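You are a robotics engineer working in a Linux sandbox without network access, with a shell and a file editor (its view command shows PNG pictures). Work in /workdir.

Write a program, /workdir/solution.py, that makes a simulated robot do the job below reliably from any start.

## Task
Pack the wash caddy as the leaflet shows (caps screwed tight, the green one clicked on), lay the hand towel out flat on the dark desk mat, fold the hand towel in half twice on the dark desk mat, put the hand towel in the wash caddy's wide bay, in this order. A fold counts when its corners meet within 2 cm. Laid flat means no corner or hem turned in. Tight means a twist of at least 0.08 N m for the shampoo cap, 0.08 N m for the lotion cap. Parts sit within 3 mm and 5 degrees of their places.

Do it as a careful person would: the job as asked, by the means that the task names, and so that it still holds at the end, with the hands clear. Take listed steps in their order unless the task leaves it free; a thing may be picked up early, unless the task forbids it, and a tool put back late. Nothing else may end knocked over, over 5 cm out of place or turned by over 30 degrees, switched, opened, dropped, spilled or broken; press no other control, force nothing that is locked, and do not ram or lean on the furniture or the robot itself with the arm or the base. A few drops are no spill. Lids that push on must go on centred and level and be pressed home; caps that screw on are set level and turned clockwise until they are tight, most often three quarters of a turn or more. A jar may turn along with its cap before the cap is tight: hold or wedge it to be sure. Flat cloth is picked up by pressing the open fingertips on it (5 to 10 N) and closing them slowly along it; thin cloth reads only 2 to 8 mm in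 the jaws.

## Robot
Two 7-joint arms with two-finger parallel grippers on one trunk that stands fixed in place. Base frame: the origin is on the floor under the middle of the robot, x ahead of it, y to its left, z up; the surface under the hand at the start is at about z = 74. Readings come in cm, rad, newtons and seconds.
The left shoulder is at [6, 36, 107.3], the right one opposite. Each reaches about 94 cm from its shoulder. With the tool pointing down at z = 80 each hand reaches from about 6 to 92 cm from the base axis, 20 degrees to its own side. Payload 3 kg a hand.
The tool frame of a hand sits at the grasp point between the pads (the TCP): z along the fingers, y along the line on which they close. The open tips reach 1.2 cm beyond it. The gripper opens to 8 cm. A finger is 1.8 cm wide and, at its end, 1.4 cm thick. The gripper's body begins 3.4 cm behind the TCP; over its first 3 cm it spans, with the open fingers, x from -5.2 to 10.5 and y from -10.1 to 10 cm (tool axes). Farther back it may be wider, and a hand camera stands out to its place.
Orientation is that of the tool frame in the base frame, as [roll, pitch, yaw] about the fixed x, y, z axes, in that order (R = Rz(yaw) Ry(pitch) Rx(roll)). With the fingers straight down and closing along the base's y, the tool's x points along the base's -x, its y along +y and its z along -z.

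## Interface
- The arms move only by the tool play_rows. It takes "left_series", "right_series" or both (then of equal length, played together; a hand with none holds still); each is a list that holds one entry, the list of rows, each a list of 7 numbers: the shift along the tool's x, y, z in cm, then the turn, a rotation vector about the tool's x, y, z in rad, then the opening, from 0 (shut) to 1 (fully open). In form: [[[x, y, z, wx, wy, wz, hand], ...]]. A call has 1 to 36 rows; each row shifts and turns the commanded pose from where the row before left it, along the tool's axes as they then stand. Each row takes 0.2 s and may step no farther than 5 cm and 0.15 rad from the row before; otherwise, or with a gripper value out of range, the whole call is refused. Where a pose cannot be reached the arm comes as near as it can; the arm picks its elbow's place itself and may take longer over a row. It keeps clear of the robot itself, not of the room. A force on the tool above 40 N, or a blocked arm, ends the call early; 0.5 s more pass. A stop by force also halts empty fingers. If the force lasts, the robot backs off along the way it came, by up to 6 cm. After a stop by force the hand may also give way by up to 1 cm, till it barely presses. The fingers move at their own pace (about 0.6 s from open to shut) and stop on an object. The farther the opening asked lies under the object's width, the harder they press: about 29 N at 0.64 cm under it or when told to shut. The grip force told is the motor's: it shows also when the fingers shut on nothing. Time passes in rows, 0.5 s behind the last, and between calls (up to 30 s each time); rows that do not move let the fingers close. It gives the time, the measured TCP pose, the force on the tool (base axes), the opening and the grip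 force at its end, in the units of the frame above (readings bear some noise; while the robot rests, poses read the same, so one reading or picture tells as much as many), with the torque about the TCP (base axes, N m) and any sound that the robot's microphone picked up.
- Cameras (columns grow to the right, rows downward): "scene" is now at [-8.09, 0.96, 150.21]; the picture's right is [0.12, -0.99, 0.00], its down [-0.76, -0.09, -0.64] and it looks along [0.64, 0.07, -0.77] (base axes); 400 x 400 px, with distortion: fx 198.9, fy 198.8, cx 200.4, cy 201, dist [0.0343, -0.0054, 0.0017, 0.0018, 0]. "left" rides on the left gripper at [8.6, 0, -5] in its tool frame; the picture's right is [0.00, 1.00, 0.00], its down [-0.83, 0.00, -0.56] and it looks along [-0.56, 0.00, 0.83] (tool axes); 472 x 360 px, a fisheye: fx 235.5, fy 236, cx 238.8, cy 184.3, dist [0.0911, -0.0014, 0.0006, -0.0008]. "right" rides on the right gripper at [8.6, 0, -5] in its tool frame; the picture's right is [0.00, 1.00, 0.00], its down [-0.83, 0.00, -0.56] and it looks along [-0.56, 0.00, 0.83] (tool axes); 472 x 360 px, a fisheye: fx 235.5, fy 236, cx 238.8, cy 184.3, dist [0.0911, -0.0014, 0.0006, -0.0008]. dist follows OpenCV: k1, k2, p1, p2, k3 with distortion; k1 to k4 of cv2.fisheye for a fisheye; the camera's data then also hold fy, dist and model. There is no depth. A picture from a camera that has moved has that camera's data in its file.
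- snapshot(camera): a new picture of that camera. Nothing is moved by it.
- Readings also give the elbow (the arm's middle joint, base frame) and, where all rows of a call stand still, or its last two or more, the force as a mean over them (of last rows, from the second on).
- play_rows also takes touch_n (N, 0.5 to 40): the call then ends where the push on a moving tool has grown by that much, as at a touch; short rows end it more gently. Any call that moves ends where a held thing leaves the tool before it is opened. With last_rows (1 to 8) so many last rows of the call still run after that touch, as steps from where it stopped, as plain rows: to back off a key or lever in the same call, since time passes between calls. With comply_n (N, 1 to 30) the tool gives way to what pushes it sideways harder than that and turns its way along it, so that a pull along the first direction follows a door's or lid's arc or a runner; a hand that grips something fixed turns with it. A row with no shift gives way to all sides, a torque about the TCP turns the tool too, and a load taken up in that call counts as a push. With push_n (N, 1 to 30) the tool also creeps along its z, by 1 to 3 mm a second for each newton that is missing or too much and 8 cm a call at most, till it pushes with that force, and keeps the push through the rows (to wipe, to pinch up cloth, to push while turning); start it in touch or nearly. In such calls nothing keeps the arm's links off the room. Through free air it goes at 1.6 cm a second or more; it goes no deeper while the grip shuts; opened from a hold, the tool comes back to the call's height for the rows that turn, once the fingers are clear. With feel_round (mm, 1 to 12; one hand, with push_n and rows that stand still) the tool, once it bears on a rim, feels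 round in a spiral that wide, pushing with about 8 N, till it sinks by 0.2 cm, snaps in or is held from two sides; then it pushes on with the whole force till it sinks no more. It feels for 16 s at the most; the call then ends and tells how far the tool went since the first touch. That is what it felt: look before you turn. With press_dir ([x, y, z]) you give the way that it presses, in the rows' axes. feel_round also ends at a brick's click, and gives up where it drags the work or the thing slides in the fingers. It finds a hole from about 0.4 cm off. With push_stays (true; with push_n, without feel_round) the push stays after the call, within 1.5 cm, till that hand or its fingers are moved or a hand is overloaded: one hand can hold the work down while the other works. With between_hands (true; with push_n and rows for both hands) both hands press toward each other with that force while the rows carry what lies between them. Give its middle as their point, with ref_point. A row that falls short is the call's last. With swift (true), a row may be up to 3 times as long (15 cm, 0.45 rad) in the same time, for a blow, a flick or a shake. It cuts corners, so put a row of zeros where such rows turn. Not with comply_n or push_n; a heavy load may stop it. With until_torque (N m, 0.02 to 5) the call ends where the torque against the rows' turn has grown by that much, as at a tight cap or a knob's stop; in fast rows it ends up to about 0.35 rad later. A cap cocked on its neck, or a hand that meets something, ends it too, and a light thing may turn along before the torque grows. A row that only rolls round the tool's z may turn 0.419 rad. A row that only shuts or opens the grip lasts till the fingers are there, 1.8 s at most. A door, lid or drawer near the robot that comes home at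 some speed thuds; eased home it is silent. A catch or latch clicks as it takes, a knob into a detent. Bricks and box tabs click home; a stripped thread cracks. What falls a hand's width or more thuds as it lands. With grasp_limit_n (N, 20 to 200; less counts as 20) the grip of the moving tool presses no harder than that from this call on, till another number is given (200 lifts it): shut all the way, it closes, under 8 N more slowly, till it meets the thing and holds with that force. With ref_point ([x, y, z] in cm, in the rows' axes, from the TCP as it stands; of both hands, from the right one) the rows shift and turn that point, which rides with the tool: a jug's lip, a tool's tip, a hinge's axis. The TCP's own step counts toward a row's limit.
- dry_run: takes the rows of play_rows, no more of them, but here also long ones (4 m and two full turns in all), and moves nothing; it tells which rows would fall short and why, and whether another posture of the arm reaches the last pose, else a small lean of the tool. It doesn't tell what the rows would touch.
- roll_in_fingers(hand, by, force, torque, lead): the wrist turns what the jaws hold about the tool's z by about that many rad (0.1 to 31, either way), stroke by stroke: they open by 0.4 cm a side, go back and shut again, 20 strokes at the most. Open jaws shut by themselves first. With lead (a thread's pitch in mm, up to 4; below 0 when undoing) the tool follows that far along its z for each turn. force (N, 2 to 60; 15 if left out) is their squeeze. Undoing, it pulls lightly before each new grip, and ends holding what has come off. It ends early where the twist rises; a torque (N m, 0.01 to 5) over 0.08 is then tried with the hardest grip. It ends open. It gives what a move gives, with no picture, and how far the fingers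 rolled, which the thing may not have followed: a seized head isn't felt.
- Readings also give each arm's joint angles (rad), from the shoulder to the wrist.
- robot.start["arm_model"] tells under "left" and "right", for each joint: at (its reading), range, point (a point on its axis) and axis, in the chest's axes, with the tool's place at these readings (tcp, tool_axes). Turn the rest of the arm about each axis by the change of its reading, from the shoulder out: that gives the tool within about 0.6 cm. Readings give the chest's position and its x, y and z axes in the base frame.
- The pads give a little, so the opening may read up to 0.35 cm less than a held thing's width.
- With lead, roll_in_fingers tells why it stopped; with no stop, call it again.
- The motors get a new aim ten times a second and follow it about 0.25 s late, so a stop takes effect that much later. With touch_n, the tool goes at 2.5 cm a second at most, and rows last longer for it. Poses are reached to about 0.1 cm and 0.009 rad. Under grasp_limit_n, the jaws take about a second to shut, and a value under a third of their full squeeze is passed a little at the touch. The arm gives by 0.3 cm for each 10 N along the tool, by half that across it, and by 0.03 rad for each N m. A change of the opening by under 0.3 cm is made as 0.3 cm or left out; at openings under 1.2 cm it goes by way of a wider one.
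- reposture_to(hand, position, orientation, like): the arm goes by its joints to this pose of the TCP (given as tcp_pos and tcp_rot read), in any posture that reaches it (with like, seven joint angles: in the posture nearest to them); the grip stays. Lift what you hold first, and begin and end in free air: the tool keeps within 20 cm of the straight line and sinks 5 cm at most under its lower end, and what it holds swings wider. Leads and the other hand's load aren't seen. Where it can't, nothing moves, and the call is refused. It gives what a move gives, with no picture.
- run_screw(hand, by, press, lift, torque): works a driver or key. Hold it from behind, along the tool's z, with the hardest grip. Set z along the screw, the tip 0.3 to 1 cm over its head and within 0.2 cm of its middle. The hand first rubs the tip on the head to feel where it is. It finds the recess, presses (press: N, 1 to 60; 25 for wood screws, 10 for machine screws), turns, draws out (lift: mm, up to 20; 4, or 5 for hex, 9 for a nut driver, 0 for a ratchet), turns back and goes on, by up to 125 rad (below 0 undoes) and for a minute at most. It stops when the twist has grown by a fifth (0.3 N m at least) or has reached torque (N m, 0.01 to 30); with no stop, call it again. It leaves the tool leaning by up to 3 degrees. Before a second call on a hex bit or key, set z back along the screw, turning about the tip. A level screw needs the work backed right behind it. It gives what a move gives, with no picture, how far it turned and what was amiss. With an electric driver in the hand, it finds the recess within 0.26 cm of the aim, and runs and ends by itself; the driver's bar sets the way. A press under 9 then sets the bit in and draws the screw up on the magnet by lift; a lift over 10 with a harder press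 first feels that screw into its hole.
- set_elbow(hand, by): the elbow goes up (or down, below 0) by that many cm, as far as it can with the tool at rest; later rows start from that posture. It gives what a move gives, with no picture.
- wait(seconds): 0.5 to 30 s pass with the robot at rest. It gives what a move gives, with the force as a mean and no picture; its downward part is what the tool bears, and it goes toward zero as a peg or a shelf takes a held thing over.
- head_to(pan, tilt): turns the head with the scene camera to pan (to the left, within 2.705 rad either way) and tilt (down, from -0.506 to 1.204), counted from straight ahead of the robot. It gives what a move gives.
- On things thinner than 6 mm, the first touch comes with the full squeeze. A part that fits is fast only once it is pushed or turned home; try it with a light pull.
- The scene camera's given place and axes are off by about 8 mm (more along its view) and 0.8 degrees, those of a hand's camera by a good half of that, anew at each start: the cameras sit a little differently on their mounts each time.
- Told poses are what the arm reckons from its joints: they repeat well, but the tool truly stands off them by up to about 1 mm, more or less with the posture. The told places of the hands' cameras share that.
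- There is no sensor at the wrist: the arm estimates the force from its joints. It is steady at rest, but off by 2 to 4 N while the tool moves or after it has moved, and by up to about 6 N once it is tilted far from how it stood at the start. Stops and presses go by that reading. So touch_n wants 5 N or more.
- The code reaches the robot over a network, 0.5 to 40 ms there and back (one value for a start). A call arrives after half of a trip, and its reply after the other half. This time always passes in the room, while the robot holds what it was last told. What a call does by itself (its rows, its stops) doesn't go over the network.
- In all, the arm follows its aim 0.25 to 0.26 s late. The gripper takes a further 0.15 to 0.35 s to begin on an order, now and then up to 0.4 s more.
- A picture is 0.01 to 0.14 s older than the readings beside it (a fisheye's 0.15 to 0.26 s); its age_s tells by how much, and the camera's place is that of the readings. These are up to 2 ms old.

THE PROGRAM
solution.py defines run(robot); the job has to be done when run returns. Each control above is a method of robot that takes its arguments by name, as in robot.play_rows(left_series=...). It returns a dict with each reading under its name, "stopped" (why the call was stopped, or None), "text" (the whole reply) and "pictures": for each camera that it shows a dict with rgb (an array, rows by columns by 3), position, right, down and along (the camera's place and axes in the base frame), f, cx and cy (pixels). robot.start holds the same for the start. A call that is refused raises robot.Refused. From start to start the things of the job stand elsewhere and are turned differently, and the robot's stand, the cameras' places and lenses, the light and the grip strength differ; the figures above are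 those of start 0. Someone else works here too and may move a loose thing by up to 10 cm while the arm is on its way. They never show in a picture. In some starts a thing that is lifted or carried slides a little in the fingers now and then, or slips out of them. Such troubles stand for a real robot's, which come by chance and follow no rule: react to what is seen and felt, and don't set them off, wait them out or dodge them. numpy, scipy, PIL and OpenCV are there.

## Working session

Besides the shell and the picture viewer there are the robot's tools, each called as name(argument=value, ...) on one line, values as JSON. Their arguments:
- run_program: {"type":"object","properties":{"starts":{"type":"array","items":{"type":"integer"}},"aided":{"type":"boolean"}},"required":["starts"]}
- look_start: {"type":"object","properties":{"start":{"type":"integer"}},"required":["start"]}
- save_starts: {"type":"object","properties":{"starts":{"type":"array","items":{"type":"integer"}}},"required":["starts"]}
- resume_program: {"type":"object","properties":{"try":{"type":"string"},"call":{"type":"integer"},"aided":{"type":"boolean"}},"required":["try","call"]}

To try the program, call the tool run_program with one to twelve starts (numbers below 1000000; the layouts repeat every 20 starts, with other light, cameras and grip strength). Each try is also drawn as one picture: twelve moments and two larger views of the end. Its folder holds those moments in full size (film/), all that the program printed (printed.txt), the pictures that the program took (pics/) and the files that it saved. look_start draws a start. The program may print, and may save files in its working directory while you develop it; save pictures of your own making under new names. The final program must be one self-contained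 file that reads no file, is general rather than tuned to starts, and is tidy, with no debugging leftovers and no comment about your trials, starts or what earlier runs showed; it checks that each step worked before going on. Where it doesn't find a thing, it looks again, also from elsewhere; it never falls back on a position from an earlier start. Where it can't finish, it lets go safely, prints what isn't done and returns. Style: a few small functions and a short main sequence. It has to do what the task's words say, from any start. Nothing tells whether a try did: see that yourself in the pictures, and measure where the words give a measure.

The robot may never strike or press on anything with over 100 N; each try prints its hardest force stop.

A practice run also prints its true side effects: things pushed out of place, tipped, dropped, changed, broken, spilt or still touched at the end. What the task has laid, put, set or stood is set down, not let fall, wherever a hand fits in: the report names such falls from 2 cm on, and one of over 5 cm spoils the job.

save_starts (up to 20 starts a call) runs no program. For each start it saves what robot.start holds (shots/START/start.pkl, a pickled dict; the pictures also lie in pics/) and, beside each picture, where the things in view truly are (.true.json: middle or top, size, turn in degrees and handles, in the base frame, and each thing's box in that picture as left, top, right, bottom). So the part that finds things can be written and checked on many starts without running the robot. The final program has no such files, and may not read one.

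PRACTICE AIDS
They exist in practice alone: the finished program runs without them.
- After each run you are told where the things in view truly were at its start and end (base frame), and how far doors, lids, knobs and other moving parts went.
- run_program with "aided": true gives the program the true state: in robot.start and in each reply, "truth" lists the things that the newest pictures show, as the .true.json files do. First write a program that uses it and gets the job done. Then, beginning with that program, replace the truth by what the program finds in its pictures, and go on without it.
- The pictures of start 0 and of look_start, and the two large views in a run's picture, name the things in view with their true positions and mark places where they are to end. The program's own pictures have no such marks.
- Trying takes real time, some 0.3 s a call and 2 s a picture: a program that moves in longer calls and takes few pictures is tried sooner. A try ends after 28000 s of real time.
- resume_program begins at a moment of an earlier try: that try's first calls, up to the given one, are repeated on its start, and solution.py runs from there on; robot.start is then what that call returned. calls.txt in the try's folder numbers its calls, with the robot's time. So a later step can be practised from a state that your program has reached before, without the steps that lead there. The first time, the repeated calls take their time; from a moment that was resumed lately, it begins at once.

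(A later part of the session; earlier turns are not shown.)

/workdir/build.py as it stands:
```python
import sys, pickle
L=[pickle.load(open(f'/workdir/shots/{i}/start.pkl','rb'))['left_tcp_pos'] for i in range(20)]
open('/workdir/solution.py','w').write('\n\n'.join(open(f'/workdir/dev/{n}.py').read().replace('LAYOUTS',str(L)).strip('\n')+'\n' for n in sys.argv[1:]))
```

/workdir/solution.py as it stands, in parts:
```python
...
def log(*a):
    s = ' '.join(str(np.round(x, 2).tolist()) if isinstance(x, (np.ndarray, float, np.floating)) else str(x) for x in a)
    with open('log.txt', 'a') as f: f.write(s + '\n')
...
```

run_program(starts=[0,1,3,6,9,4,8,10,11,12,17,18], aided=true)

```text
start 0: the program ran to its end; ended at 200 s after 122 calls; force stops 2, the hardest at 40 N; side effects: none; picture: runs/004_start0/film.png
truly, at the start (base frame, cm): shampoo bottle middle [45.0, -27.8, 79.4], turned -90.0 degrees; lotion bottle middle [62.0, -27.8, 79.4], turned -90.0 degrees; mist bottle middle [53.5, -27.8, 80.2], turned -90.0 degrees; shampoo cap middle [53.5, -34.5, 75.4], turned -90.0 degrees; lotion cap middle [45.0, -34.5, 75.4], turned -90.0 degrees; mist cap middle [62.0, -34.5, 76.2], turned -90.0 degrees; hand towel middle [54.9, 31.5, 76.6], its own corners [[47.3, 41.1, 74.3], [59.6, 38.6, 74.3], [69.5, 27.6, 74.6], [53.3, 38.6, 76.8]], 23% lying open; dark desk mat top [58.5, 9.0, 74.0], turned -90.0 degrees; wash caddy's wide bay top [53.5, -2.4, 74.6], turned -90.0 degrees; wash caddy middle [53.5, -7.0, 76.3], turned -90.0 degrees; wash caddy leaflet middle [81.2, -4.0, 87.3], turned -86.0 degrees; bottle tray middle [53.5, -31.0, 74.6], turned -90.0 degrees
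truly, at the end (base frame, cm): shampoo bottle middle [61.8, -16.3, 79.6], turned -90.0 degrees; lotion bottle middle [53.5, -16.4, 79.6], turned -90.0 degrees; mist bottle middle [45.4, -16.4, 80.4], turned -90.0 degrees; shampoo cap middle [61.8, -16.3, 84.0], turned -91.0 degrees; lotion cap middle [52.6, -27.0, 75.4], turned 145.0 degrees; mist cap middle [45.4, -16.4, 84.9], turned -90.0 degrees; hand towel middle [54.9, 31.5, 76.6], its own corners [[47.3, 41.1, 74.3], [59.6, 38.6, 74.3], [69.5, 27.6, 74.6], [53.3, 38.6, 76.8]], 23% lying open; dark desk mat top [58.5, 9.0, 74.0], turned -90.0 degrees; wash caddy's wide bay top [53.5, -2.0, 74.6], turned -90.0 degrees; wash caddy middle [53.5, -6.6, 76.3], turned -90.0 degrees; bottle tray middle [53.7, -28.4, 74.6], turned -90.0 degrees; wash caddy leaflet middle [81.2, -4.0, 87.3], turned -86.0 degrees

start 1: the program ran to its end; ended at 154 s after 112 calls; force stops 1, the hardest at 40 N; side effects: none; picture: runs/004_start1/film.png
truly, at the start (base frame, cm): shampoo bottle middle [50.0, -42.8, 79.4], turned -90.0 degrees; lotion bottle middle [67.0, -42.8, 79.4], turned -90.0 degrees; mist bottle middle [58.5, -42.8, 80.2], turned -90.0 degrees; shampoo cap middle [58.5, -49.5, 75.4], turned -90.0 degrees; lotion cap middle [50.0, -49.5, 75.4], turned -90.0 degrees; mist cap middle [67.0, -49.5, 76.2], turned -90.0 degrees; hand towel middle [59.9, 16.5, 76.6], its own corners [[52.3, 26.1, 74.3], [64.6, 23.6, 74.3], [74.5, 12.6, 74.6], [58.3, 23.6, 76.8]], 23% lying open; dark desk mat top [63.5, -6.0, 74.0], turned -90.0 degrees; wash caddy's wide bay top [58.5, -17.4, 74.6], turned -90.0 degrees; wash caddy middle [58.5, -22.0, 76.3], turned -90.0 degrees; bottle tray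 middle [58.5, -46.0, 74.6], turned -90.0 degrees; wash caddy leaflet middle [86.7, -20.3, 87.3], turned -92.0 degrees
truly, at the end (base frame, cm): shampoo bottle middle [67.1, -27.5, 79.6], turned -85.0 degrees; lotion bottle middle [59.0, -28.1, 79.6], turned -84.0 degrees; mist bottle middle [50.9, -28.8, 80.4], turned -85.0 degrees; shampoo cap middle [60.1, -43.1, 75.4], turned 104.0 degrees; lotion cap middle [58.5, -34.5, 75.5], turned 179.0 degrees; mist cap middle [50.9, -28.8, 84.9], turned -91.0 degrees; hand towel middle [59.9, 16.5, 76.6], its own corners [[52.3, 26.1, 74.3], [64.6, 23.6, 74.3], [74.5, 12.6, 74.6], [58.3, 23.6, 76.8]], 23% lying open; dark desk mat top [63.5, -6.0, 74.0], turned -90.0 degrees; wash caddy's wide bay top [57.8, -13.7, 74.6], turned -85.0 degrees; wash caddy middle [58.2, -18.3, 76.3], turned -85.0 degrees; bottle tray middle [58.6, -43.2, 74.6], turned -91.0 degrees; wash caddy leaflet middle [86.7, -20.3, 87.3], turned -92.0 degrees

start 3: the program ran to its end; ended at 275 s after 124 calls; force stops 2, the hardest at 40 N; side effects: none; picture: runs/004_start3/film.png
truly, at the start (base frame, cm): shampoo bottle middle [45.0, -47.8, 79.4], turned -90.0 degrees; lotion bottle middle [62.0, -47.8, 79.4], turned -90.0 degrees; mist bottle middle [53.5, -47.8, 80.2], turned -90.0 degrees; shampoo cap middle [53.5, -54.5, 75.4], turned -90.0 degrees; lotion cap middle [45.0, -54.5, 75.4], turned -90.0 degrees; mist cap middle [62.0, -54.5, 76.2], turned -90.0 degrees; hand towel middle [54.9, 11.5, 76.6], its own corners [[47.3, 21.1, 74.3], [59.6, 18.6, 74.3], [69.5, 7.6, 74.6], [53.3, 18.6, 76.8]], 23% lying open; dark desk mat top [58.5, -11.0, 74.0], turned -90.0 degrees; wash caddy's wide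 bay top [53.5, -22.4, 74.6], turned -90.0 degrees; bottle tray middle [53.5, -51.0, 74.6], turned -90.0 degrees; wash caddy middle [53.5, -27.0, 76.3], turned -90.0 degrees; wash caddy leaflet middle [82.9, -26.4, 87.3], turned -93.0 degrees; socket bar switch middle [93.9, 14.8, 82.1], turned to -6.0 degrees (shut -6.0, open 6.0)
truly, at the end (base frame, cm): shampoo bottle middle [61.8, -36.6, 79.6], turned -91.0 degrees; lotion bottle middle [53.6, -36.7, 79.6], turned -90.0 degrees; mist bottle middle [45.4, -36.7, 80.4], turned -90.0 degrees; shampoo cap middle [61.8, -36.6, 84.2], turned -15.0 degrees; lotion cap middle [53.6, -36.7, 84.0], turned -92.0 degrees; mist cap middle [45.4, -36.7, 84.9], turned -91.0 degrees; hand towel middle [54.9, 11.5, 76.6], its own corners [[47.3, 21.1, 74.3], [59.6, 18.6, 74.3], [69.5, 7.6, 74.6], [53.3, 18.6, 76.8]], 23% lying open; dark desk mat top [58.5, -11.0, 74.0], turned -90.0 degrees; wash caddy's wide bay top [53.5, -22.3, 74.6], turned -90.0 degrees; wash caddy middle [53.5, -26.9, 76.3], turned -90.0 degrees; bottle tray middle [53.4, -48.9, 74.6], turned -91.0 degrees; wash caddy leaflet middle [82.9, -26.4, 87.3], turned -93.0 degrees; socket bar switch middle [93.9, 14.8, 82.1], turned to -6.0 degrees (shut -6.0, open 6.0)
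truly, parts that move: socket bar switch turns from -6 (shut) to 6 (open) degrees: -6 at the start, -6 to -6 on the way, -6 at the end

start 6: the program ran to its end; ended at 209 s after 122 calls; force stops 2, the hardest at 40 N; side effects: none; picture: runs/004_start6/film.png
truly, at the start (base frame, cm): shampoo bottle middle [35.0, -47.8, 79.4], turned -90.0 degrees; lotion bottle middle [52.0, -47.8, 79.4], turned -90.0 degrees; mist bottle middle [43.5, -47.8, 80.2], turned -90.0 degrees; shampoo cap middle [43.5, -54.5, 75.4], turned -90.0 degrees; lotion cap middle [35.0, -54.5, 75.4], turned -90.0 degrees; mist cap middle [52.0, -54.5, 76.2], turned -90.0 degrees; hand towel middle [44.9, 11.5, 76.6], its own corners [[37.3, 21.1, 74.3], [49.6, 18.6, 74.3], [59.5, 7.6, 74.6], [43.3, 18.6, 76.8]], 23% lying open; dark desk mat top [48.5, -11.0, 74.0], turned -90.0 degrees; wash caddy's wide bay top [43.5, -22.4, 74.6], turned -90.0 degrees; wash caddy middle [43.5, -27.0, 76.3], turned -90.0 degrees; socket bar switch middle [83.9, 14.8, 82.1], turned to -6.0 degrees (shut -6.0, open 6.0); wash caddy leaflet middle [71.5, -25.4, 87.3], turned -92.0 degrees; bottle tray middle [43.5, -51.0, 74.6], turned -90.0 degrees
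truly, at the end (base frame, cm): shampoo bottle middle [52.3, -34.6, 79.6], turned -86.0 degrees; lotion bottle middle [44.1, -35.2, 79.6], turned -86.0 degrees; mist bottle middle [36.0, -35.8, 80.4], turned -86.0 degrees; shampoo cap middle [51.1, -38.4, 79.0], turned -180.0 degrees; lotion cap middle [44.1, -35.2, 84.0], turned 170.0 degrees; mist cap middle [36.0, -35.8, 84.9], turned -91.0 degrees; hand towel middle [44.9, 11.5, 76.6], its own corners [[37.3, 21.1, 74.3], [49.6, 18.6, 74.3], [59.5, 7.6, 74.6], [43.3, 18.6, 76.8]], 23% lying open; dark desk mat top [48.5, -11.0, 74.0], turned -90.0 degrees; wash caddy's wide bay top [43.0, -20.8, 74.6], turned -86.0 degrees; wash caddy middle [43.4, -25.4, 76.3], turned -86.0 degrees; bottle tray middle [43.6, -48.5, 74.6], turned -91.0 degrees; socket bar switch middle [83.9, 14.8, 82.1], turned to -6.0 degrees (shut -6.0, open 6.0); wash caddy leaflet middle [71.5, -25.4, 87.3], turned -92.0 degrees
truly, parts that move: socket bar switch turns from -6 (shut) to 6 (open) degrees: -6 at the start, -6 to -6 on the way, -6 at the end

start 9: the program ran to its end; ended at 248 s after 118 calls; force stops 2, the hardest at 40 N; side effects: none; picture: runs/004_start9/film.png
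truly, at the start (base frame, cm): shampoo bottle middle [35.0, -32.8, 79.4], turned -90.0 degrees; lotion bottle middle [52.0, -32.8, 79.4], turned -90.0 degrees; mist bottle middle [43.5, -32.8, 80.2], turned -90.0 degrees; shampoo cap middle [43.5, -39.5, 75.4], turned -90.0 degrees; lotion cap middle [35.0, -39.5, 75.4], turned -90.0 degrees; mist cap middle [52.0, -39.5, 76.2], turned -90.0 degrees; hand towel middle [44.9, 26.5, 76.6], its own corners [[37.3, 36.1, 74.3], [49.6, 33.6, 74.3], [59.5, 22.6, 74.6], [43.3, 33.6, 76.8]], 23% lying open; dark desk mat top [48.5, 4.0, 74.0], turned -90.0 degrees; wash caddy's wide bay top [43.5, -7.4, 74.6], turned -90.0 degrees; wash caddy leaflet middle [70.5, -13.0, 87.3], turned -90.0 degrees; socket bar switch middle [83.9, 29.8, 82.1], turned to -6.0 degrees (shut -6.0, open 6.0); bottle tray middle [43.5, -36.0, 74.6], turned -90.0 degrees; wash caddy middle [43.5, -12.0, 76.3], turned -90.0 degrees
truly, at the end (base frame, cm): shampoo bottle middle [51.8, -21.1, 79.6], turned -89.0 degrees; lotion bottle middle [43.6, -21.2, 79.6], turned -89.0 degrees; mist bottle middle [35.5, -21.3, 80.4], turned -89.0 degrees; shampoo cap middle [51.8, -21.1, 84.0], turned -90.0 degrees; lotion cap middle [43.6, -21.2, 84.0], turned -148.0 degrees; mist cap middle [35.5, -21.3, 84.9], turned -90.0 degrees; hand towel middle [44.9, 26.5, 76.6], its own corners [[37.3, 36.1, 74.3], [49.6, 33.6, 74.3], [59.5, 22.6, 74.6], [43.3, 33.6, 76.8]], 23% lying open; dark desk mat top [48.5, 4.0, 74.0], turned -90.0 degrees; wash caddy's wide bay top [43.5, -6.8, 74.6], turned -89.0 degrees; wash caddy middle [43.5, -11.4, 76.3], turned -89.0 degrees; bottle tray middle [43.7, -33.4, 74.6], turned -90.0 degrees; wash caddy leaflet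 middle [70.5, -13.0, 87.3], turned -90.0 degrees; socket bar switch middle [83.9, 29.8, 82.1], turned to -6.0 degrees (shut -6.0, open 6.0)
truly, parts that move: socket bar switch turns from -6 (shut) to 6 (open) degrees: -6 at the start, -6 to -6 on the way, -6 at the end

start 4: the program ran to its end; ended at 173 s after 61 calls; force stops 0; side effects: none; picture: runs/004_start4/film.png
truly, at the start (base frame, cm): shampoo bottle middle [40.0, -37.8, 79.4], turned -90.0 degrees; lotion bottle middle [57.0, -37.8, 79.4], turned -90.0 degrees; mist bottle middle [48.5, -37.8, 80.2], turned -90.0 degrees; shampoo cap middle [48.5, -44.5, 75.4], turned -90.0 degrees; lotion cap middle [40.0, -44.5, 75.4], turned -90.0 degrees; mist cap middle [57.0, -44.5, 76.2], turned -90.0 degrees; hand towel middle [49.9, 21.5, 76.6], its own corners [[42.3, 31.1, 74.3], [54.6, 28.6, 74.3], [64.5, 17.6, 74.6], [48.3, 28.6, 76.8]], 23% lying open; dark desk mat top [53.5, -1.0, 74.0], turned -90.0 degrees; wash caddy's wide bay top [48.5, -12.4, 74.6], turned -90.0 degrees; wash caddy middle [48.5, -17.0, 76.3], turned -90.0 degrees; bottle tray middle [48.5, -41.0, 74.6], turned -90.0 degrees; socket bar switch middle [88.9, 24.8, 82.1], turned to -6.0 degrees (shut -6.0, open 6.0); wash caddy leaflet middle [78.2, -13.7, 87.3], turned -99.0 degrees
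truly, at the end (base frame, cm): shampoo bottle middle [40.0, -37.8, 79.4], turned -90.0 degrees; lotion bottle middle [57.0, -37.8, 79.4], turned -90.0 degrees; mist bottle middle [48.5, -37.8, 80.2], turned -90.0 degrees; shampoo cap middle [48.5, -44.5, 75.4], turned -90.0 degrees; lotion cap middle [40.0, -44.5, 75.4], turned -90.0 degrees; mist cap middle [57.0, -44.5, 76.2], turned -90.0 degrees; hand towel middle [41.8, 11.4, 76.1], its own corners [[40.4, 2.6, 75.5], [32.8, 4.2, 74.3], [41.5, 15.7, 78.6], [43.8, 7.8, 81.2]], 21% lying open; dark desk mat top [53.5, -1.0, 74.0], turned -90.0 degrees; wash caddy's wide bay top [48.5, -12.4, 74.6], turned -90.0 degrees; wash caddy middle [48.5, -17.0, 76.3], turned -90.0 degrees; wash caddy leaflet middle [78.2, -13.7, 87.3], turned -99.0 degrees; bottle tray middle [48.5, -41.0, 74.6], turned -90.0 degrees
truly, parts that move: socket bar switch turns from -6 (shut) to 6 (open) degrees: -6 at the start, -6 to -6 on the way, -6 at the end

start 8: the program ran to its end; ended at 196 s after 62 calls; force stops 0; side effects: none; picture: runs/004_start8/film.png
truly, at the start (base frame, cm): shampoo bottle middle [45.0, -37.8, 79.4], turned -90.0 degrees; lotion bottle middle [62.0, -37.8, 79.4], turned -90.0 degrees; mist bottle middle [53.5, -37.8, 80.2], turned -90.0 degrees; shampoo cap middle [53.5, -44.5, 75.4], turned -90.0 degrees; lotion cap middle [45.0, -44.5, 75.4], turned -90.0 degrees; mist cap middle [62.0, -44.5, 76.2], turned -90.0 degrees; hand towel middle [54.9, 21.5, 76.6], its own corners [[47.3, 31.1, 74.3], [59.6, 28.6, 74.3], [69.5, 17.6, 74.6], [53.3, 28.6, 76.8]], 23% lying open; dark desk mat top [58.5, -1.0, 74.0], turned -90.0 degrees; wash caddy's wide bay top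 [53.5, -12.4, 74.6], turned -90.0 degrees; wash caddy middle [53.5, -17.0, 76.3], turned -90.0 degrees; bottle tray middle [53.5, -41.0, 74.6], turned -90.0 degrees; wash caddy leaflet middle [80.3, -16.0, 87.3], turned -88.0 degrees; socket bar switch middle [93.9, 24.8, 82.1], turned to -6.0 degrees (shut -6.0, open 6.0)
truly, at the end (base frame, cm): shampoo bottle middle [45.0, -37.8, 79.4], turned -90.0 degrees; lotion bottle middle [62.0, -37.8, 79.4], turned -90.0 degrees; mist bottle middle [53.5, -37.8, 80.2], turned -90.0 degrees; shampoo cap middle [53.5, -44.5, 75.4], turned -90.0 degrees; lotion cap middle [45.0, -44.5, 75.4], turned -90.0 degrees; mist cap middle [62.0, -44.5, 76.2], turned -90.0 degrees; hand towel middle [45.1, 30.9, 75.2], its own corners [[39.4, 7.8, 74.9], [38.4, 34.7, 74.9], [45.3, 47.2, 74.9], [38.6, 49.2, 74.3]], 43% lying open; dark desk mat top [58.5, -1.0, 74.0], turned -90.0 degrees; wash caddy's wide bay top [53.5, -12.4, 74.6], turned -90.0 degrees; wash caddy middle [53.5, -17.0, 76.3], turned -90.0 degrees; wash caddy leaflet middle [80.6, -16.0, 87.3], turned -89.0 degrees; bottle tray middle [53.5, -41.0, 74.6], turned -90.0 degrees
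truly, parts that move: socket bar switch turns from -6 (shut) to 6 (open) degrees: -6 at the start, -6 to -6 on the way, -6 at the end

start 10: the program ran to its end; ended at 180 s after 61 calls; force stops 0; side effects: none; picture: runs/004_start10/film.png
truly, at the start (base frame, cm): shampoo bottle middle [45.0, -37.8, 79.4], turned -90.0 degrees; lotion bottle middle [62.0, -37.8, 79.4], turned -90.0 degrees; mist bottle middle [53.5, -37.8, 80.2], turned -90.0 degrees; shampoo cap middle [53.5, -44.5, 75.4], turned -90.0 degrees; lotion cap middle [45.0, -44.5, 75.4], turned -90.0 degrees; mist cap middle [62.0, -44.5, 76.2], turned -90.0 degrees; hand towel middle [54.9, 21.5, 76.6], its own corners [[47.3, 31.1, 74.3], [59.6, 28.6, 74.3], [69.5, 17.6, 74.6], [53.3, 28.6, 76.8]], 23% lying open; dark desk mat top [58.5, -1.0, 74.0], turned -90.0 degrees; wash caddy's wide bay top [53.5, -12.4, 74.6], turned -90.0 degrees; wash caddy middle [53.5, -17.0, 76.3], turned -90.0 degrees; bottle tray middle [53.5, -41.0, 74.6], turned -90.0 degrees; wash caddy leaflet middle [82.9, -13.6, 87.3], turned -82.0 degrees
truly, at the end (base frame, cm): shampoo bottle middle [45.0, -37.8, 79.4], turned -90.0 degrees; lotion bottle middle [62.0, -37.8, 79.4], turned -90.0 degrees; mist bottle middle [53.5, -37.8, 80.2], turned -90.0 degrees; shampoo cap middle [53.5, -44.5, 75.4], turned -90.0 degrees; lotion cap middle [45.0, -44.5, 75.4], turned -90.0 degrees; mist cap middle [62.0, -44.5, 76.2], turned -90.0 degrees; hand towel middle [52.4, 18.0, 74.9], its own corners [[65.7, 6.4, 74.3], [38.0, 6.6, 74.3], [54.0, 28.3, 74.8], [58.9, 15.8, 76.7]], 50% lying open; dark desk mat top [58.5, -1.0, 74.0], turned -90.0 degrees; wash caddy's wide bay top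 [53.5, -12.4, 74.6], turned -90.0 degrees; wash caddy middle [53.5, -17.0, 76.3], turned -90.0 degrees; socket bar switch middle [93.9, 24.8, 82.1], turned to -6.0 degrees (shut -6.0, open 6.0); bottle tray middle [53.5, -41.0, 74.6], turned -90.0 degrees; wash caddy leaflet middle [82.9, -13.6, 87.3], turned -82.0 degrees
truly, parts that move: socket bar switch turns from -6 (shut) to 6 (open) degrees: -6 at the start, -6 to -6 on the way, -6 at the end

start 11: the program ran to its end; ended at 156 s after 62 calls; force stops 0; side effects: none; picture: runs/004_start11/film.png
truly, at the start (base frame, cm): shampoo bottle middle [40.0, -37.8, 79.4], turned -90.0 degrees; lotion bottle middle [57.0, -37.8, 79.4], turned -90.0 degrees; mist bottle middle [48.5, -37.8, 80.2], turned -90.0 degrees; shampoo cap middle [48.5, -44.5, 75.4], turned -90.0 degrees; lotion cap middle [40.0, -44.5, 75.4], turned -90.0 degrees; mist cap middle [57.0, -44.5, 76.2], turned -90.0 degrees; hand towel middle [49.9, 21.5, 76.6], its own corners [[42.3, 31.1, 74.3], [54.6, 28.6, 74.3], [64.5, 17.6, 74.6], [48.3, 28.6, 76.8]], 23% lying open; dark desk mat top [53.5, -1.0, 74.0], turned -90.0 degrees; wash caddy's wide bay top [48.5, -12.4, 74.6], turned -90.0 degrees; wash caddy middle [48.5, -17.0, 76.3], turned -90.0 degrees; bottle tray middle [48.5, -41.0, 74.6], turned -90.0 degrees; wash caddy leaflet middle [77.7, -14.3, 87.3], turned -93.0 degrees; socket bar switch middle [88.9, 24.8, 82.1], turned to -6.0 degrees (shut -6.0, open 6.0)
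truly, at the end (base frame, cm): hand towel middle [51.6, 39.0, 75.7], its own corners [[46.2, 28.3, 74.3], [57.8, 40.8, 74.2], [46.2, 49.7, 74.3], [62.5, 47.5, 74.8]], 28% lying open; dark desk mat top [53.5, -1.0, 74.0], turned -90.0 degrees; wash caddy's wide bay top [48.5, -12.4, 74.6], turned -90.0 degrees
truly, parts that move: socket bar switch turns from -6 (shut) to 6 (open) degrees: -6 at the start, -6 to -6 on the way, -6 at the end

start 12: the program ran to its end; ended at 150 s after 61 calls; force stops 4, the hardest at 48 N; side effects: none; picture: runs/004_start12/film.png
truly, at the start (base frame, cm): shampoo bottle middle [40.0, -37.8, 79.4], turned -90.0 degrees; lotion bottle middle [57.0, -37.8, 79.4], turned -90.0 degrees; mist bottle middle [48.5, -37.8, 80.2], turned -90.0 degrees; shampoo cap middle [48.5, -44.5, 75.4], turned -90.0 degrees; lotion cap middle [40.0, -44.5, 75.4], turned -90.0 degrees; mist cap middle [57.0, -44.5, 76.2], turned -90.0 degrees; hand towel middle [49.9, 21.5, 76.6], its own corners [[42.3, 31.1, 74.3], [54.6, 28.6, 74.3], [64.5, 17.6, 74.6], [48.3, 28.6, 76.8]], 23% lying open; dark desk mat top [53.5, -1.0, 74.0], turned -90.0 degrees; wash caddy's wide bay top [48.5, -12.4, 74.6], turned -90.0 degrees; wash caddy leaflet middle [77.9, -14.7, 87.3], turned -93.0 degrees; wash caddy middle [48.5, -17.0, 76.3], turned -90.0 degrees; bottle tray middle [48.5, -41.0, 74.6], turned -90.0 degrees; socket bar switch middle [88.9, 24.8, 82.1], turned to -6.0 degrees (shut -6.0, open 6.0)
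truly, at the end (base frame, cm): shampoo bottle middle [40.0, -37.8, 79.4], turned -90.0 degrees; lotion bottle middle [57.0, -37.8, 79.4], turned -90.0 degrees; mist bottle middle [48.5, -37.8, 80.2], turned -90.0 degrees; shampoo cap middle [48.5, -44.5, 75.4], turned -90.0 degrees; lotion cap middle [40.0, -44.5, 75.4], turned -90.0 degrees; mist cap middle [57.0, -44.5, 76.2], turned -90.0 degrees; hand towel middle [47.7, 5.9, 76.5], its own corners [[48.6, -0.4, 80.5], [40.2, 2.3, 74.3], [58.5, 14.4, 74.3], [46.7, 9.2, 74.3]], 27% lying open; dark desk mat top [53.5, -1.0, 74.0], turned -90.0 degrees; wash caddy's wide bay top [48.5, -12.4, 74.6], turned -90.0 degrees; wash caddy middle [48.5, -17.0, 76.3], turned -90.0 degrees; wash caddy leaflet middle [77.9, -14.7, 87.3], turned -93.0 degrees; socket bar switch middle [88.9, 24.8, 82.1], turned to -6.0 degrees (shut -6.0, open 6.0); bottle tray middle [48.5, -41.0, 74.6], turned -90.0 degrees
truly, parts that move: socket bar switch turns from -6 (shut) to 6 (open) degrees: -6 at the start, -6 to -6 on the way, -6 at the end

start 17: the program ran to its end; ended at 159 s after 61 calls; force stops 8, the hardest at 50 N; side effects: none; picture: runs/004_start17/film.png
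truly, at the start (base frame, cm): shampoo bottle middle [45.0, -37.8, 79.4], turned -90.0 degrees; lotion bottle middle [62.0, -37.8, 79.4], turned -90.0 degrees; mist bottle middle [53.5, -37.8, 80.2], turned -90.0 degrees; shampoo cap middle [53.5, -44.5, 75.4], turned -90.0 degrees; lotion cap middle [45.0, -44.5, 75.4], turned -90.0 degrees; mist cap middle [62.0, -44.5, 76.2], turned -90.0 degrees; hand towel middle [54.9, 21.5, 76.6], its own corners [[47.3, 31.1, 74.3], [59.6, 28.6, 74.3], [69.5, 17.6, 74.6], [53.3, 28.6, 76.8]], 23% lying open; dark desk mat top [58.5, -1.0, 74.0], turned -90.0 degrees; wash caddy's wide bay top [53.5, -12.4, 74.6], turned -90.0 degrees; wash caddy middle [53.5, -17.0, 76.3], turned -90.0 degrees; bottle tray middle [53.5, -41.0, 74.6], turned -90.0 degrees; wash caddy leaflet middle [80.3, -14.6, 87.3], turned -91.0 degrees; socket bar switch middle [93.9, 24.8, 82.1], turned to -6.0 degrees (shut -6.0, open 6.0)
truly, at the end (base frame, cm): shampoo bottle middle [45.0, -37.8, 79.4], turned -90.0 degrees; lotion bottle middle [62.0, -37.8, 79.4], turned -90.0 degrees; mist bottle middle [53.5, -37.8, 80.2], turned -90.0 degrees; shampoo cap middle [53.5, -44.5, 75.4], turned -90.0 degrees; lotion cap middle [45.0, -44.5, 75.4], turned -90.0 degrees; mist cap middle [62.0, -44.5, 76.2], turned -90.0 degrees; hand towel middle [45.7, 13.6, 75.5], its own corners [[62.9, 4.9, 74.3], [42.7, 2.6, 74.3], [52.9, 26.4, 74.3], [54.4, 19.6, 74.3]], 38% lying open; dark desk mat top [58.5, -1.0, 74.0], turned -90.0 degrees; wash caddy's wide bay top [53.5, -12.4, 74.6], turned -90.0 degrees; wash caddy middle [53.5, -17.0, 76.3], turned -90.0 degrees; wash caddy leaflet middle [80.3, -14.6, 87.3], turned -91.0 degrees; socket bar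 switch middle [93.9, 24.8, 82.1], turned to -6.0 degrees (shut -6.0, open 6.0)
truly, parts that move: socket bar switch turns from -6 (shut) to 6 (open) degrees: -6 at the start, -6 to -6 on the way, -6 at the end

start 18: the program ran to its end; ended at 153 s after 61 calls; force stops 1, the hardest at 52 N; side effects: none; picture: runs/004_start18/film.png
truly, at the start (base frame, cm): shampoo bottle middle [45.0, -42.8, 79.4], turned -90.0 degrees; lotion bottle middle [62.0, -42.8, 79.4], turned -90.0 degrees; mist bottle middle [53.5, -42.8, 80.2], turned -90.0 degrees; shampoo cap middle [53.5, -49.5, 75.4], turned -90.0 degrees; lotion cap middle [45.0, -49.5, 75.4], turned -90.0 degrees; mist cap middle [62.0, -49.5, 76.2], turned -90.0 degrees; hand towel middle [54.9, 16.5, 76.6], its own corners [[47.3, 26.1, 74.3], [59.6, 23.6, 74.3], [69.5, 12.6, 74.6], [53.3, 23.6, 76.8]], 23% lying open; dark desk mat top [58.5, -6.0, 74.0], turned -90.0 degrees; wash caddy's wide bay top [53.5, -17.4, 74.6], turned -90.0 degrees; wash caddy middle [53.5, -22.0, 76.3], turned -90.0 degrees; bottle tray middle [53.5, -46.0, 74.6], turned -90.0 degrees; wash caddy leaflet middle [83.1, -19.7, 87.3], turned -98.0 degrees; socket bar switch middle [93.9, 19.8, 82.1], turned to -6.0 degrees (shut -6.0, open 6.0)
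truly, at the end (base frame, cm): shampoo bottle middle [45.0, -42.8, 79.4], turned -90.0 degrees; lotion bottle middle [62.0, -42.8, 79.4], turned -90.0 degrees; mist bottle middle [53.5, -42.8, 80.2], turned -90.0 degrees; shampoo cap middle [53.5, -49.5, 75.4], turned -90.0 degrees; lotion cap middle [45.0, -49.5, 75.4], turned -90.0 degrees; mist cap middle [62.0, -49.5, 76.2], turned -90.0 degrees; hand towel middle [56.1, 6.6, 75.7], its own corners [[37.6, 1.4, 75.6], [62.8, -6.4, 74.8], [51.0, 8.7, 74.9], [50.4, 9.5, 74.3]], 34% lying open; dark desk mat top [58.5, -6.0, 74.0], turned -90.0 degrees; wash caddy's wide bay top [53.5, -17.4, 74.6], turned -90.0 degrees; wash caddy middle [53.5, -22.0, 76.3], turned -90.0 degrees; wash caddy leaflet middle [83.1, -19.7, 87.3], turned -98.0 degrees; bottle tray middle [53.5, -46.0, 74.6], turned -90.0 degrees; socket bar switch middle [93.9, 19.8, 82.1], turned to -6.0 degrees (shut -6.0, open 6.0)
truly, parts that move: socket bar switch turns from -6 (shut) to 6 (open) degrees: -6 at the start, -6 to -6 on the way, -6 at the end
```

```bash
cd /workdir
ls runs/004_start0; grep -v snap runs/004_start0/log.txt | sed -E "s/ q\[[^]]*\]//; s/'centre': //; s/'//g; s/ r=[0-9]+//" | awk '/#/{n=$1; sub("#","",n)} n+0>=9 && (n+0<=19 || n+0>=54) && n+0<=104' | cut -c1-330 | grep -v "^TRUE.*yaw: -90.0, tilt: 0}XX" | head -90
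```

```text
calls.txt
film
film.png
log.txt
pics
printed.txt
solution.py
  #10 t=9.9   r:p[61.72, -16.84, 87.3] F[1.9, -1.0, -0.4] g3.59
  #11 t=10.6   r:p[61.73, -16.71, 86.99] F[1.6, 0.3, -0.4] g3.59
TRUE shampoo bottle {[61.7, -16.7, 84.4], yaw: -90.0, tilt: 1}
  #13 t=13.4  {touch_n: 6} r:p[61.75, -16.76, 82.17] F[1.2, 0.5, 0.0] g3.59 stopped in row 6 (right hand): the force on the tool changed by as much as was asked; the commanded pose now lies on the rows line, as far along as the tool got
  #14 t=14.9   r:p[61.75, -16.76, 82.16] F[1.1, 0.4, 0.2] g5.47
  #15 t=16.3   r:p[61.67, -16.81, 89.0] F[-1.5, 0.9, -1.1] g5.47
TRUE shampoo bottle {[61.7, -16.7, 79.6], yaw: -90.0, tilt: 0}
TRUE mist bottle {[53.5, -27.8, 80.2], yaw: -90.0, tilt: 0}
  #18 t=18.0   r:p[53.48, -27.76, 89.01] F[1.6, 0.1, 0.7] g5.98
TRUE mist bottle {[53.5, -27.8, 80.2], yaw: -90.0, tilt: 0}
  #54 t=49.4   r:p[53.54, -16.79, 87.2] F[1.8, -1.5, -1.9] g3.59
TRUE lotion bottle {[53.5, -16.8, 84.4], yaw: -90.0, tilt: 0}
  #56 t=52.3  {touch_n: 6} r:p[53.57, -16.77, 82.38] F[1.0, 0.2, 0.2] g3.59 stopped in row 6 (right hand): the force on the tool changed by as much as was asked; the commanded pose now lies on the rows line, as far along as the tool got
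  #57 t=54.0   r:p[53.48, -16.79, 82.39] F[1.0, 0.3, 0.0] g5.47
  #58 t=55.3   r:p[53.53, -16.68, 88.99] F[0.1, 0.5, 0.4] g5.47
TRUE lotion bottle {[53.4, -16.8, 79.6], yaw: -90.0, tilt: 0}
TRUE shampoo cap {[53.5, -34.5, 75.4], yaw: -90.0, tilt: 0}
  #61 t=57.9   r:p[53.48, -34.47, 80.0] F[1.7, -0.6, 0.2] g5.47
TRUE shampoo cap {[53.5, -34.5, 75.4], yaw: -90.0, tilt: 0}
  #63 t=58.9   r:p[53.45, -34.48, 76.42] F[1.7, 0.3, 0.4] g5.47 stops so far: 1, the hardest at 40 N stopped in row 1 (right hand): the force on the tool passed its limit at 40 N (the readings are from after the stop); the commanded pose is now the measured one
  #64 t=59.6   r:p[53.47, -34.49, 76.38] F[-0.8, -0.6, 8.9] g5.47 stops so far: 1, the hardest at 40 N
  #65 t=60.3   r:p[53.47, -34.51, 76.36] F[-2.4, -0.6, 13.8] g5.47 stops so far: 1, the hardest at 40 N
  #66 t=61.1   r:p[53.5, -34.51, 76.37] F[-7.0, 1.0, 22.6] g5.47 stops so far: 1, the hardest at 40 N
  #67 t=61.8   r:p[53.52, -34.53, 76.37] F[-9.2, 2.0, 29.0] g5.46 stops so far: 1, the hardest at 40 N
  #68 t=63.5   r:p[53.84, -34.81, 76.37] F[-0.7, -5.6, 24.7] g2.84 stops so far: 1, the hardest at 40 N
TRUE shampoo cap {[53.9, -34.8, 75.5], yaw: -89.0, tilt: 0}
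TRUE shampoo bottle {[61.7, -16.7, 79.6], yaw: -90.0, tilt: 0}
  #70 t=66.6   r:p[61.47, -16.55, 86.5] F[0.8, -0.5, 0.7] g2.82 stops so far: 1, the hardest at 40 N
  #71 t=67.3   r:p[61.66, -16.71, 86.69] F[0.4, -0.9, 0.1] g2.82 stops so far: 1, the hardest at 40 N
TRUE shampoo cap {[61.8, -16.7, 85.8], yaw: -90.0, tilt: 1}
TRUE shampoo bottle {[61.8, -16.6, 79.6], yaw: -90.0, tilt: 0}
  #73 t=68.8  {touch_n: 6} r:p[61.69, -16.71, 85.55] F[1.7, 0.5, 1.7] g2.82 stops so far: 1, the hardest at 40 N stopped in row 5 (right hand): the force on the tool changed by as much as was asked; the commanded pose now lies on the rows line, as far along as the tool got
TRUE shampoo cap {[61.8, -16.7, 84.7], yaw: -89.0, tilt: 0}
TRUE shampoo bottle {[61.8, -16.7, 79.6], yaw: -90.0, tilt: 0}
  #75 t=119.7 roll_in_fingers {by: 12, force: 20, torque: 0.15, lead: 3} r:p[61.7, -16.69, 85.14] F[0.0, -0.6, 0.3] g4.44 stops so far: 1, the hardest at 40 N fingers rolled: 12.008 strokes: 6
TRUE shampoo cap {[61.7, -16.6, 84.1], yaw: -52.0, tilt: 0}
TRUE shampoo bottle {[61.7, -16.6, 79.6], yaw: -90.0, tilt: 0}
  #77 t=134.4 roll_in_fingers {by: 12, force: 20, torque: 0.15, lead: 3} r:p[61.7, -16.71, 85.05] F[0.6, 0.9, 0.6] g4.39 stops so far: 1, the hardest at 40 N fingers rolled: 0.559 strokes: 2 stopped: the twist at the wrist rose to the torque asked for
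TRUE shampoo cap {[61.8, -16.7, 84.0], yaw: -91.0, tilt: 0}
TRUE shampoo bottle {[61.8, -16.7, 79.6], yaw: -91.0, tilt: 0}
  #79 t=136.0   r:p[61.7, -16.71, 85.05] F[0.5, 0.8, 0.6] g5.49 stops so far: 1, the hardest at 40 N
  #80 t=138.1   r:p[61.68, -16.71, 90.95] F[0.7, 0.1, -0.1] g5.49 stops so far: 1, the hardest at 40 N
TRUE shampoo cap {[61.8, -16.7, 84.0], yaw: -91.0, tilt: 0}
TRUE shampoo bottle {[61.8, -16.7, 79.6], yaw: -91.0, tilt: 0}
TRUE lotion cap {[45.0, -33.1, 75.4], yaw: -90.0, tilt: 0}
  #83 t=140.8   r:p[44.99, -33.04, 80.04] F[0.3, 0.5, 0.0] g5.49 stops so far: 1, the hardest at 40 N
TRUE lotion cap {[45.0, -33.1, 75.4], yaw: -90.0, tilt: 0}
  #85 t=141.8   r:p[44.88, -33.13, 76.41] F[0.8, 0.2, 2.4] g5.49 stops so far: 2, the hardest at 40 N stopped in row 1 (right hand): the force on the tool passed its limit at 40 N (the readings are from after the stop); the commanded pose is now the measured one
  #86 t=142.6   r:p[44.99, -33.12, 76.39] F[-1.8, -0.9, 9.4] g5.49 stops so far: 2, the hardest at 40 N
  #87 t=143.4   r:p[45.01, -33.09, 76.36] F[-1.9, -2.5, 19.6] g5.53 stops so far: 2, the hardest at 40 N
  #88 t=144.1   r:p[45.03, -33.09, 76.36] F[-4.0, -0.9, 25.2] g5.51 stops so far: 2, the hardest at 40 N
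  #89 t=144.8   r:p[45.06, -33.1, 76.35] F[-5.6, -0.4, 30.1] g5.53 stops so far: 2, the hardest at 40 N
  #90 t=146.7   r:p[45.22, -33.33, 76.35] F[-1.9, -6.2, 30.9] g2.82 stops so far: 2, the hardest at 40 N
TRUE lotion cap {[45.4, -33.3, 75.4], yaw: -88.0, tilt: 1}
TRUE lotion bottle {[53.5, -16.7, 79.6], yaw: -90.0, tilt: 0}
  #92 t=149.6   r:p[53.25, -16.5, 86.4] F[1.2, -0.8, 1.2] g2.82 stops so far: 2, the hardest at 40 N
  #93 t=150.3   r:p[53.45, -16.71, 86.77] F[1.9, 0.3, 0.5] g2.82 stops so far: 2, the hardest at 40 N
  #94 t=151.0   r:p[53.5, -16.72, 86.62] F[1.4, 0.3, 0.5] g2.82 stops so far: 2, the hardest at 40 N
  #95 t=151.7   r:p[53.5, -16.72, 86.76] F[0.7, 0.4, 0.7] g2.82 stops so far: 2, the hardest at 40 N
  #96 t=152.4   r:p[53.47, -16.71, 86.73] F[0.0, 1.2, -0.1] g2.82 stops so far: 2, the hardest at 40 N
TRUE lotion cap {[53.6, -16.7, 85.8], yaw: -88.0, tilt: 1}
TRUE lotion bottle {[53.5, -16.4, 79.6], yaw: -89.0, tilt: 0}
  #98 t=153.4  {touch_n: 6} r:p[53.55, -16.69, 86.5] F[0.7, 0.1, 0.6] g2.82 stops so far: 2, the hardest at 40 N stopped in row 2 (right hand): the force on the tool changed by as much as was asked; the commanded pose now lies on the rows line, as far along as the tool got
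TRUE lotion cap {[53.7, -16.7, 85.6], yaw: -88.0, tilt: 1}
TRUE lotion bottle {[53.5, -16.4, 79.6], yaw: -89.0, tilt: 0}
  #100 t=175.2 roll_in_fingers {by: 12, force: 20, torque: 0.15, lead: 3} r:p[53.48, -16.71, 86.25] F[1.8, 0.1, -0.2] g0.0 heard: thud stops so far: 2, the hardest at 40 N fingers rolled: 2.094 strokes: 2 stopped: the grip shut on nothing
TRUE lotion cap {[52.6, -27.0, 75.4], yaw: 145.0, tilt: 0}
TRUE lotion bottle {[53.5, -16.4, 79.6], yaw: -90.0, tilt: 0}
  #102 t=177.2 roll_in_fingers {by: 12, force: 20, torque: 0.15, lead: 3} r:p[53.48, -16.7, 86.25] F[1.8, 0.1, -0.4] g0.0 stops so far: 2, the hardest at 40 N fingers rolled: 0.0 strokes: 0 stopped: the jaws are shut, and hold nothing
TRUE lotion cap {[52.6, -27.0, 75.4], yaw: 145.0, tilt: 0}
TRUE lotion bottle {[53.5, -16.4, 79.6], yaw: -90.0, tilt: 0}
  #104 t=179.1   r:p[53.48, -16.7, 86.25] F[1.7, 0.1, -0.4] g5.47 stops so far: 2, the hardest at 40 N
```

```bash
cd /workdir; cat > lg.sh <<'E'
#!/bin/bash
# compact log view
sed -E "s/ q\[[^]]*\]//g; s/'centre': //; s/'//g; s/ r=[0-9]+//; s/stops so far: [0-9]+, the hardest at [0-9]+ N//; s/stopped in row ([0-9]+) \((left|right) hand\): the force on the tool changed.*/TOUCH@\1/; s/stopped in row ([0-9]+) \((left|right) hand\): the force on the tool passed.*/OVERLOAD@\1/; s/own_corners: //; s/  +/ /g; s/, /,/g" "$@"
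E
chmod +x lg.sh; for s in 3 9 6 1; do echo == $s; ./lg.sh runs/004_start$s/log.txt | grep -v snap | grep -E -A2 "roll_in|push_n" | grep -v "^--" | grep -v bottle | cut -c1-230 | head -14; done; ./lg.sh runs/004_start0/log.txt | grep -v snap | tail -13 | cut -c1-200
```

```text
== 3
 #74 t=118.5 roll_in_fingers {by: 12,force: 20,torque: 0.15,lead: 3} r:p[61.63,-36.67,86.66] F[0.0,0.2,0.2] g4.41 fingers rolled: 12.008 strokes: 6
TRUE shampoo cap {[62.0,-36.6,85.0],yaw: -53.0,tilt: 17}
 #76 t=161.5 roll_in_fingers {by: 12,force: 20,torque: 0.15,lead: 3} r:p[61.74,-36.59,86.22] F[0.5,-0.9,1.2] g4.33 fingers rolled: 12.008 strokes: 5
TRUE shampoo cap {[61.8,-36.6,84.2],yaw: -15.0,tilt: 0}
 #99 t=235.0 roll_in_fingers {by: 12,force: 20,torque: 0.15,lead: 3} r:p[53.51,-36.6,85.14] F[-0.6,0.3,0.0] g4.46 fingers rolled: 12.008 strokes: 6
TRUE lotion cap {[53.6,-36.7,84.1],yaw: -59.0,tilt: 0}
 #101 t=249.8 roll_in_fingers {by: 12,force: 20,torque: 0.15,lead: 3} r:p[53.51,-36.63,85.11] F[-0.4,0.5,0.9] g4.42 fingers rolled: 0.646 strokes: 2 stopped: the twist at the wrist rose to the torque asked for
TRUE lotion cap {[53.6,-36.7,84.0],yaw: -92.0,tilt: 0}
== 9
 #70 t=114.7 roll_in_fingers {by: 12,force: 20,torque: 0.15,lead: 3} r:p[51.74,-21.57,85.85] F[-1.2,1.6,1.3] g4.42 fingers rolled: 12.008 strokes: 5
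TRUE shampoo cap {[51.8,-21.5,84.1],yaw: -54.0,tilt: 0}
 #72 t=129.8 roll_in_fingers {by: 12,force: 20,torque: 0.15,lead: 3} r:p[51.76,-21.57,85.85] F[-1.0,0.1,0.9] g4.37 fingers rolled: 0.663 strokes: 2 stopped: the twist at the wrist rose to the torque asked for
TRUE shampoo cap {[51.7,-21.5,84.0],yaw: -91.0,tilt: 0}
 #95 t=198.6 roll_in_fingers {by: 12,force: 20,torque: 0.15,lead: 3} r:p[43.67,-21.22,86.12] F[-2.9,-0.1,1.3] g4.46 fingers rolled: 12.008 strokes: 5
TRUE lotion cap {[43.6,-21.2,84.1],yaw: -55.0,tilt: 0}
 #97 t=223.2 roll_in_fingers {by: 12,force: 20,torque: 0.15,lead: 3} r:p[43.64,-21.22,86.01] F[-1.2,0.7,0.1] g4.28 fingers rolled: 1.955 strokes: 4 stopped: the twist at the wrist rose to the torque asked for
TRUE lotion cap {[43.6,-21.2,84.0],yaw: -148.0,tilt: 0}
== 6
 #74 t=89.0 roll_in_fingers {by: 12,force: 20,torque: 0.15,lead: 3} r:p[51.8,-36.75,86.19] F[1.7,0.3,-1.1] g0.0 fingers rolled: 1.745 strokes: 2 stopped: the grip shut on nothing
TRUE shampoo cap {[51.0,-38.4,79.0],yaw: -179.0,tilt: 149}
 #76 t=91.0 roll_in_fingers {by: 12,force: 20,torque: 0.15,lead: 3} r:p[51.8,-36.75,86.19] F[1.8,0.3,-1.1] g0.0 fingers rolled: 0.0 strokes: 0 stopped: the jaws are shut,and hold nothing
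TRUE shampoo cap {[51.0,-38.4,79.0],yaw: -179.0,tilt: 149}
 #97 t=167.9 roll_in_fingers {by: 12,force: 20,torque: 0.15,lead: 3} r:p[43.88,-34.96,86.28] F[0.8,1.2,-0.3] g4.41 fingers rolled: 12.008 strokes: 6
TRUE lotion cap {[44.3,-35.1,84.1],yaw: -72.0,tilt: 0}
 #99 t=184.3 roll_in_fingers {by: 12,force: 20,torque: 0.15,lead: 3} r:p[43.92,-35.01,86.13] F[1.3,-0.1,-1.1] g4.23 fingers rolled: 1.518 strokes: 3 stopped: the twist at the wrist rose to the torque asked for
TRUE lotion cap {[44.1,-35.2,84.0],yaw: 170.0,tilt: 0}
== 1
 #67 t=85.6 roll_in_fingers {by: 12,force: 20,torque: 0.15,lead: 3} r:p[66.59,-31.71,86.21] F[-0.3,-0.1,-0.9] g0.0 fingers rolled: 2.269 strokes: 2 stopped: the grip shut on nothing
TRUE shampoo cap {[60.0,-44.5,75.4],yaw: 105.0,tilt: 180}
 #69 t=87.7 roll_in_fingers {by: 12,force: 20,torque: 0.15,lead: 3} r:p[66.59,-31.71,86.21] F[-0.3,-0.1,-1.0] g0.0 fingers rolled: 0.0 strokes: 0 stopped: the jaws are shut,and hold nothing
TRUE shampoo cap {[60.0,-44.5,75.4],yaw: 105.0,tilt: 180}
 #90 t=129.1 roll_in_fingers {by: 12,force: 20,torque: 0.15,lead: 3} r:p[58.83,-30.16,86.28] F[0.6,-0.1,-0.6] g0.0 fingers rolled: 2.269 strokes: 2 stopped: the grip shut on nothing
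TRUE lotion cap {[58.5,-34.5,75.5],yaw: 179.0,tilt: 90}
 #92 t=131.2 roll_in_fingers {by: 12,force: 20,torque: 0.15,lead: 3} r:p[58.83,-30.17,86.28] F[0.6,-0.1,-0.6] g0.0 fingers rolled: 0.0 strokes: 0 stopped: the jaws are shut,and hold nothing
TRUE lotion cap {[58.5,-34.5,75.5],yaw: 179.0,tilt: 90}
 #113 t=189.9 r:p[45.49,-16.36,89.76] F[2.5,0.4,-0.8] g2.86 
 #114 t=190.6 r:p[45.39,-16.35,89.17] F[2.7,0.5,0.9] g2.86 
TRUE mist cap {[45.4,-16.4,88.4],yaw: -91.0,tilt: 0}
TRUE mist bottle {[45.4,-16.4,80.4],yaw: -90.0,tilt: 0}
 #116 t=193.2 {touch_n: 6} r:p[45.42,-16.47,85.74] F[-0.5,-1.3,2.3] g2.86 TOUCH@9
TRUE mist cap {[45.4,-16.5,85.0],yaw: -90.0,tilt: 0}
TRUE mist bottle {[45.4,-16.4,80.4],yaw: -90.0,tilt: 0}
TRUE mist cap {[45.5,-16.4,84.9],yaw: -90.0,tilt: 0}
TRUE mist bottle {[45.5,-16.4,80.4],yaw: -90.0,tilt: 0}
 #120 t=198.9 r:p[45.47,-16.45,85.61] F[1.3,0.5,1.6] g5.46 
 #121 t=200.2 r:p[45.33,-16.41,90.16] F[1.1,0.4,0.1] g5.46 
TRUE mist cap {[45.4,-16.4,84.9],yaw: -90.0,tilt: 0}
TRUE mist bottle {[45.4,-16.4,80.4],yaw: -90.0,tilt: 0}
```

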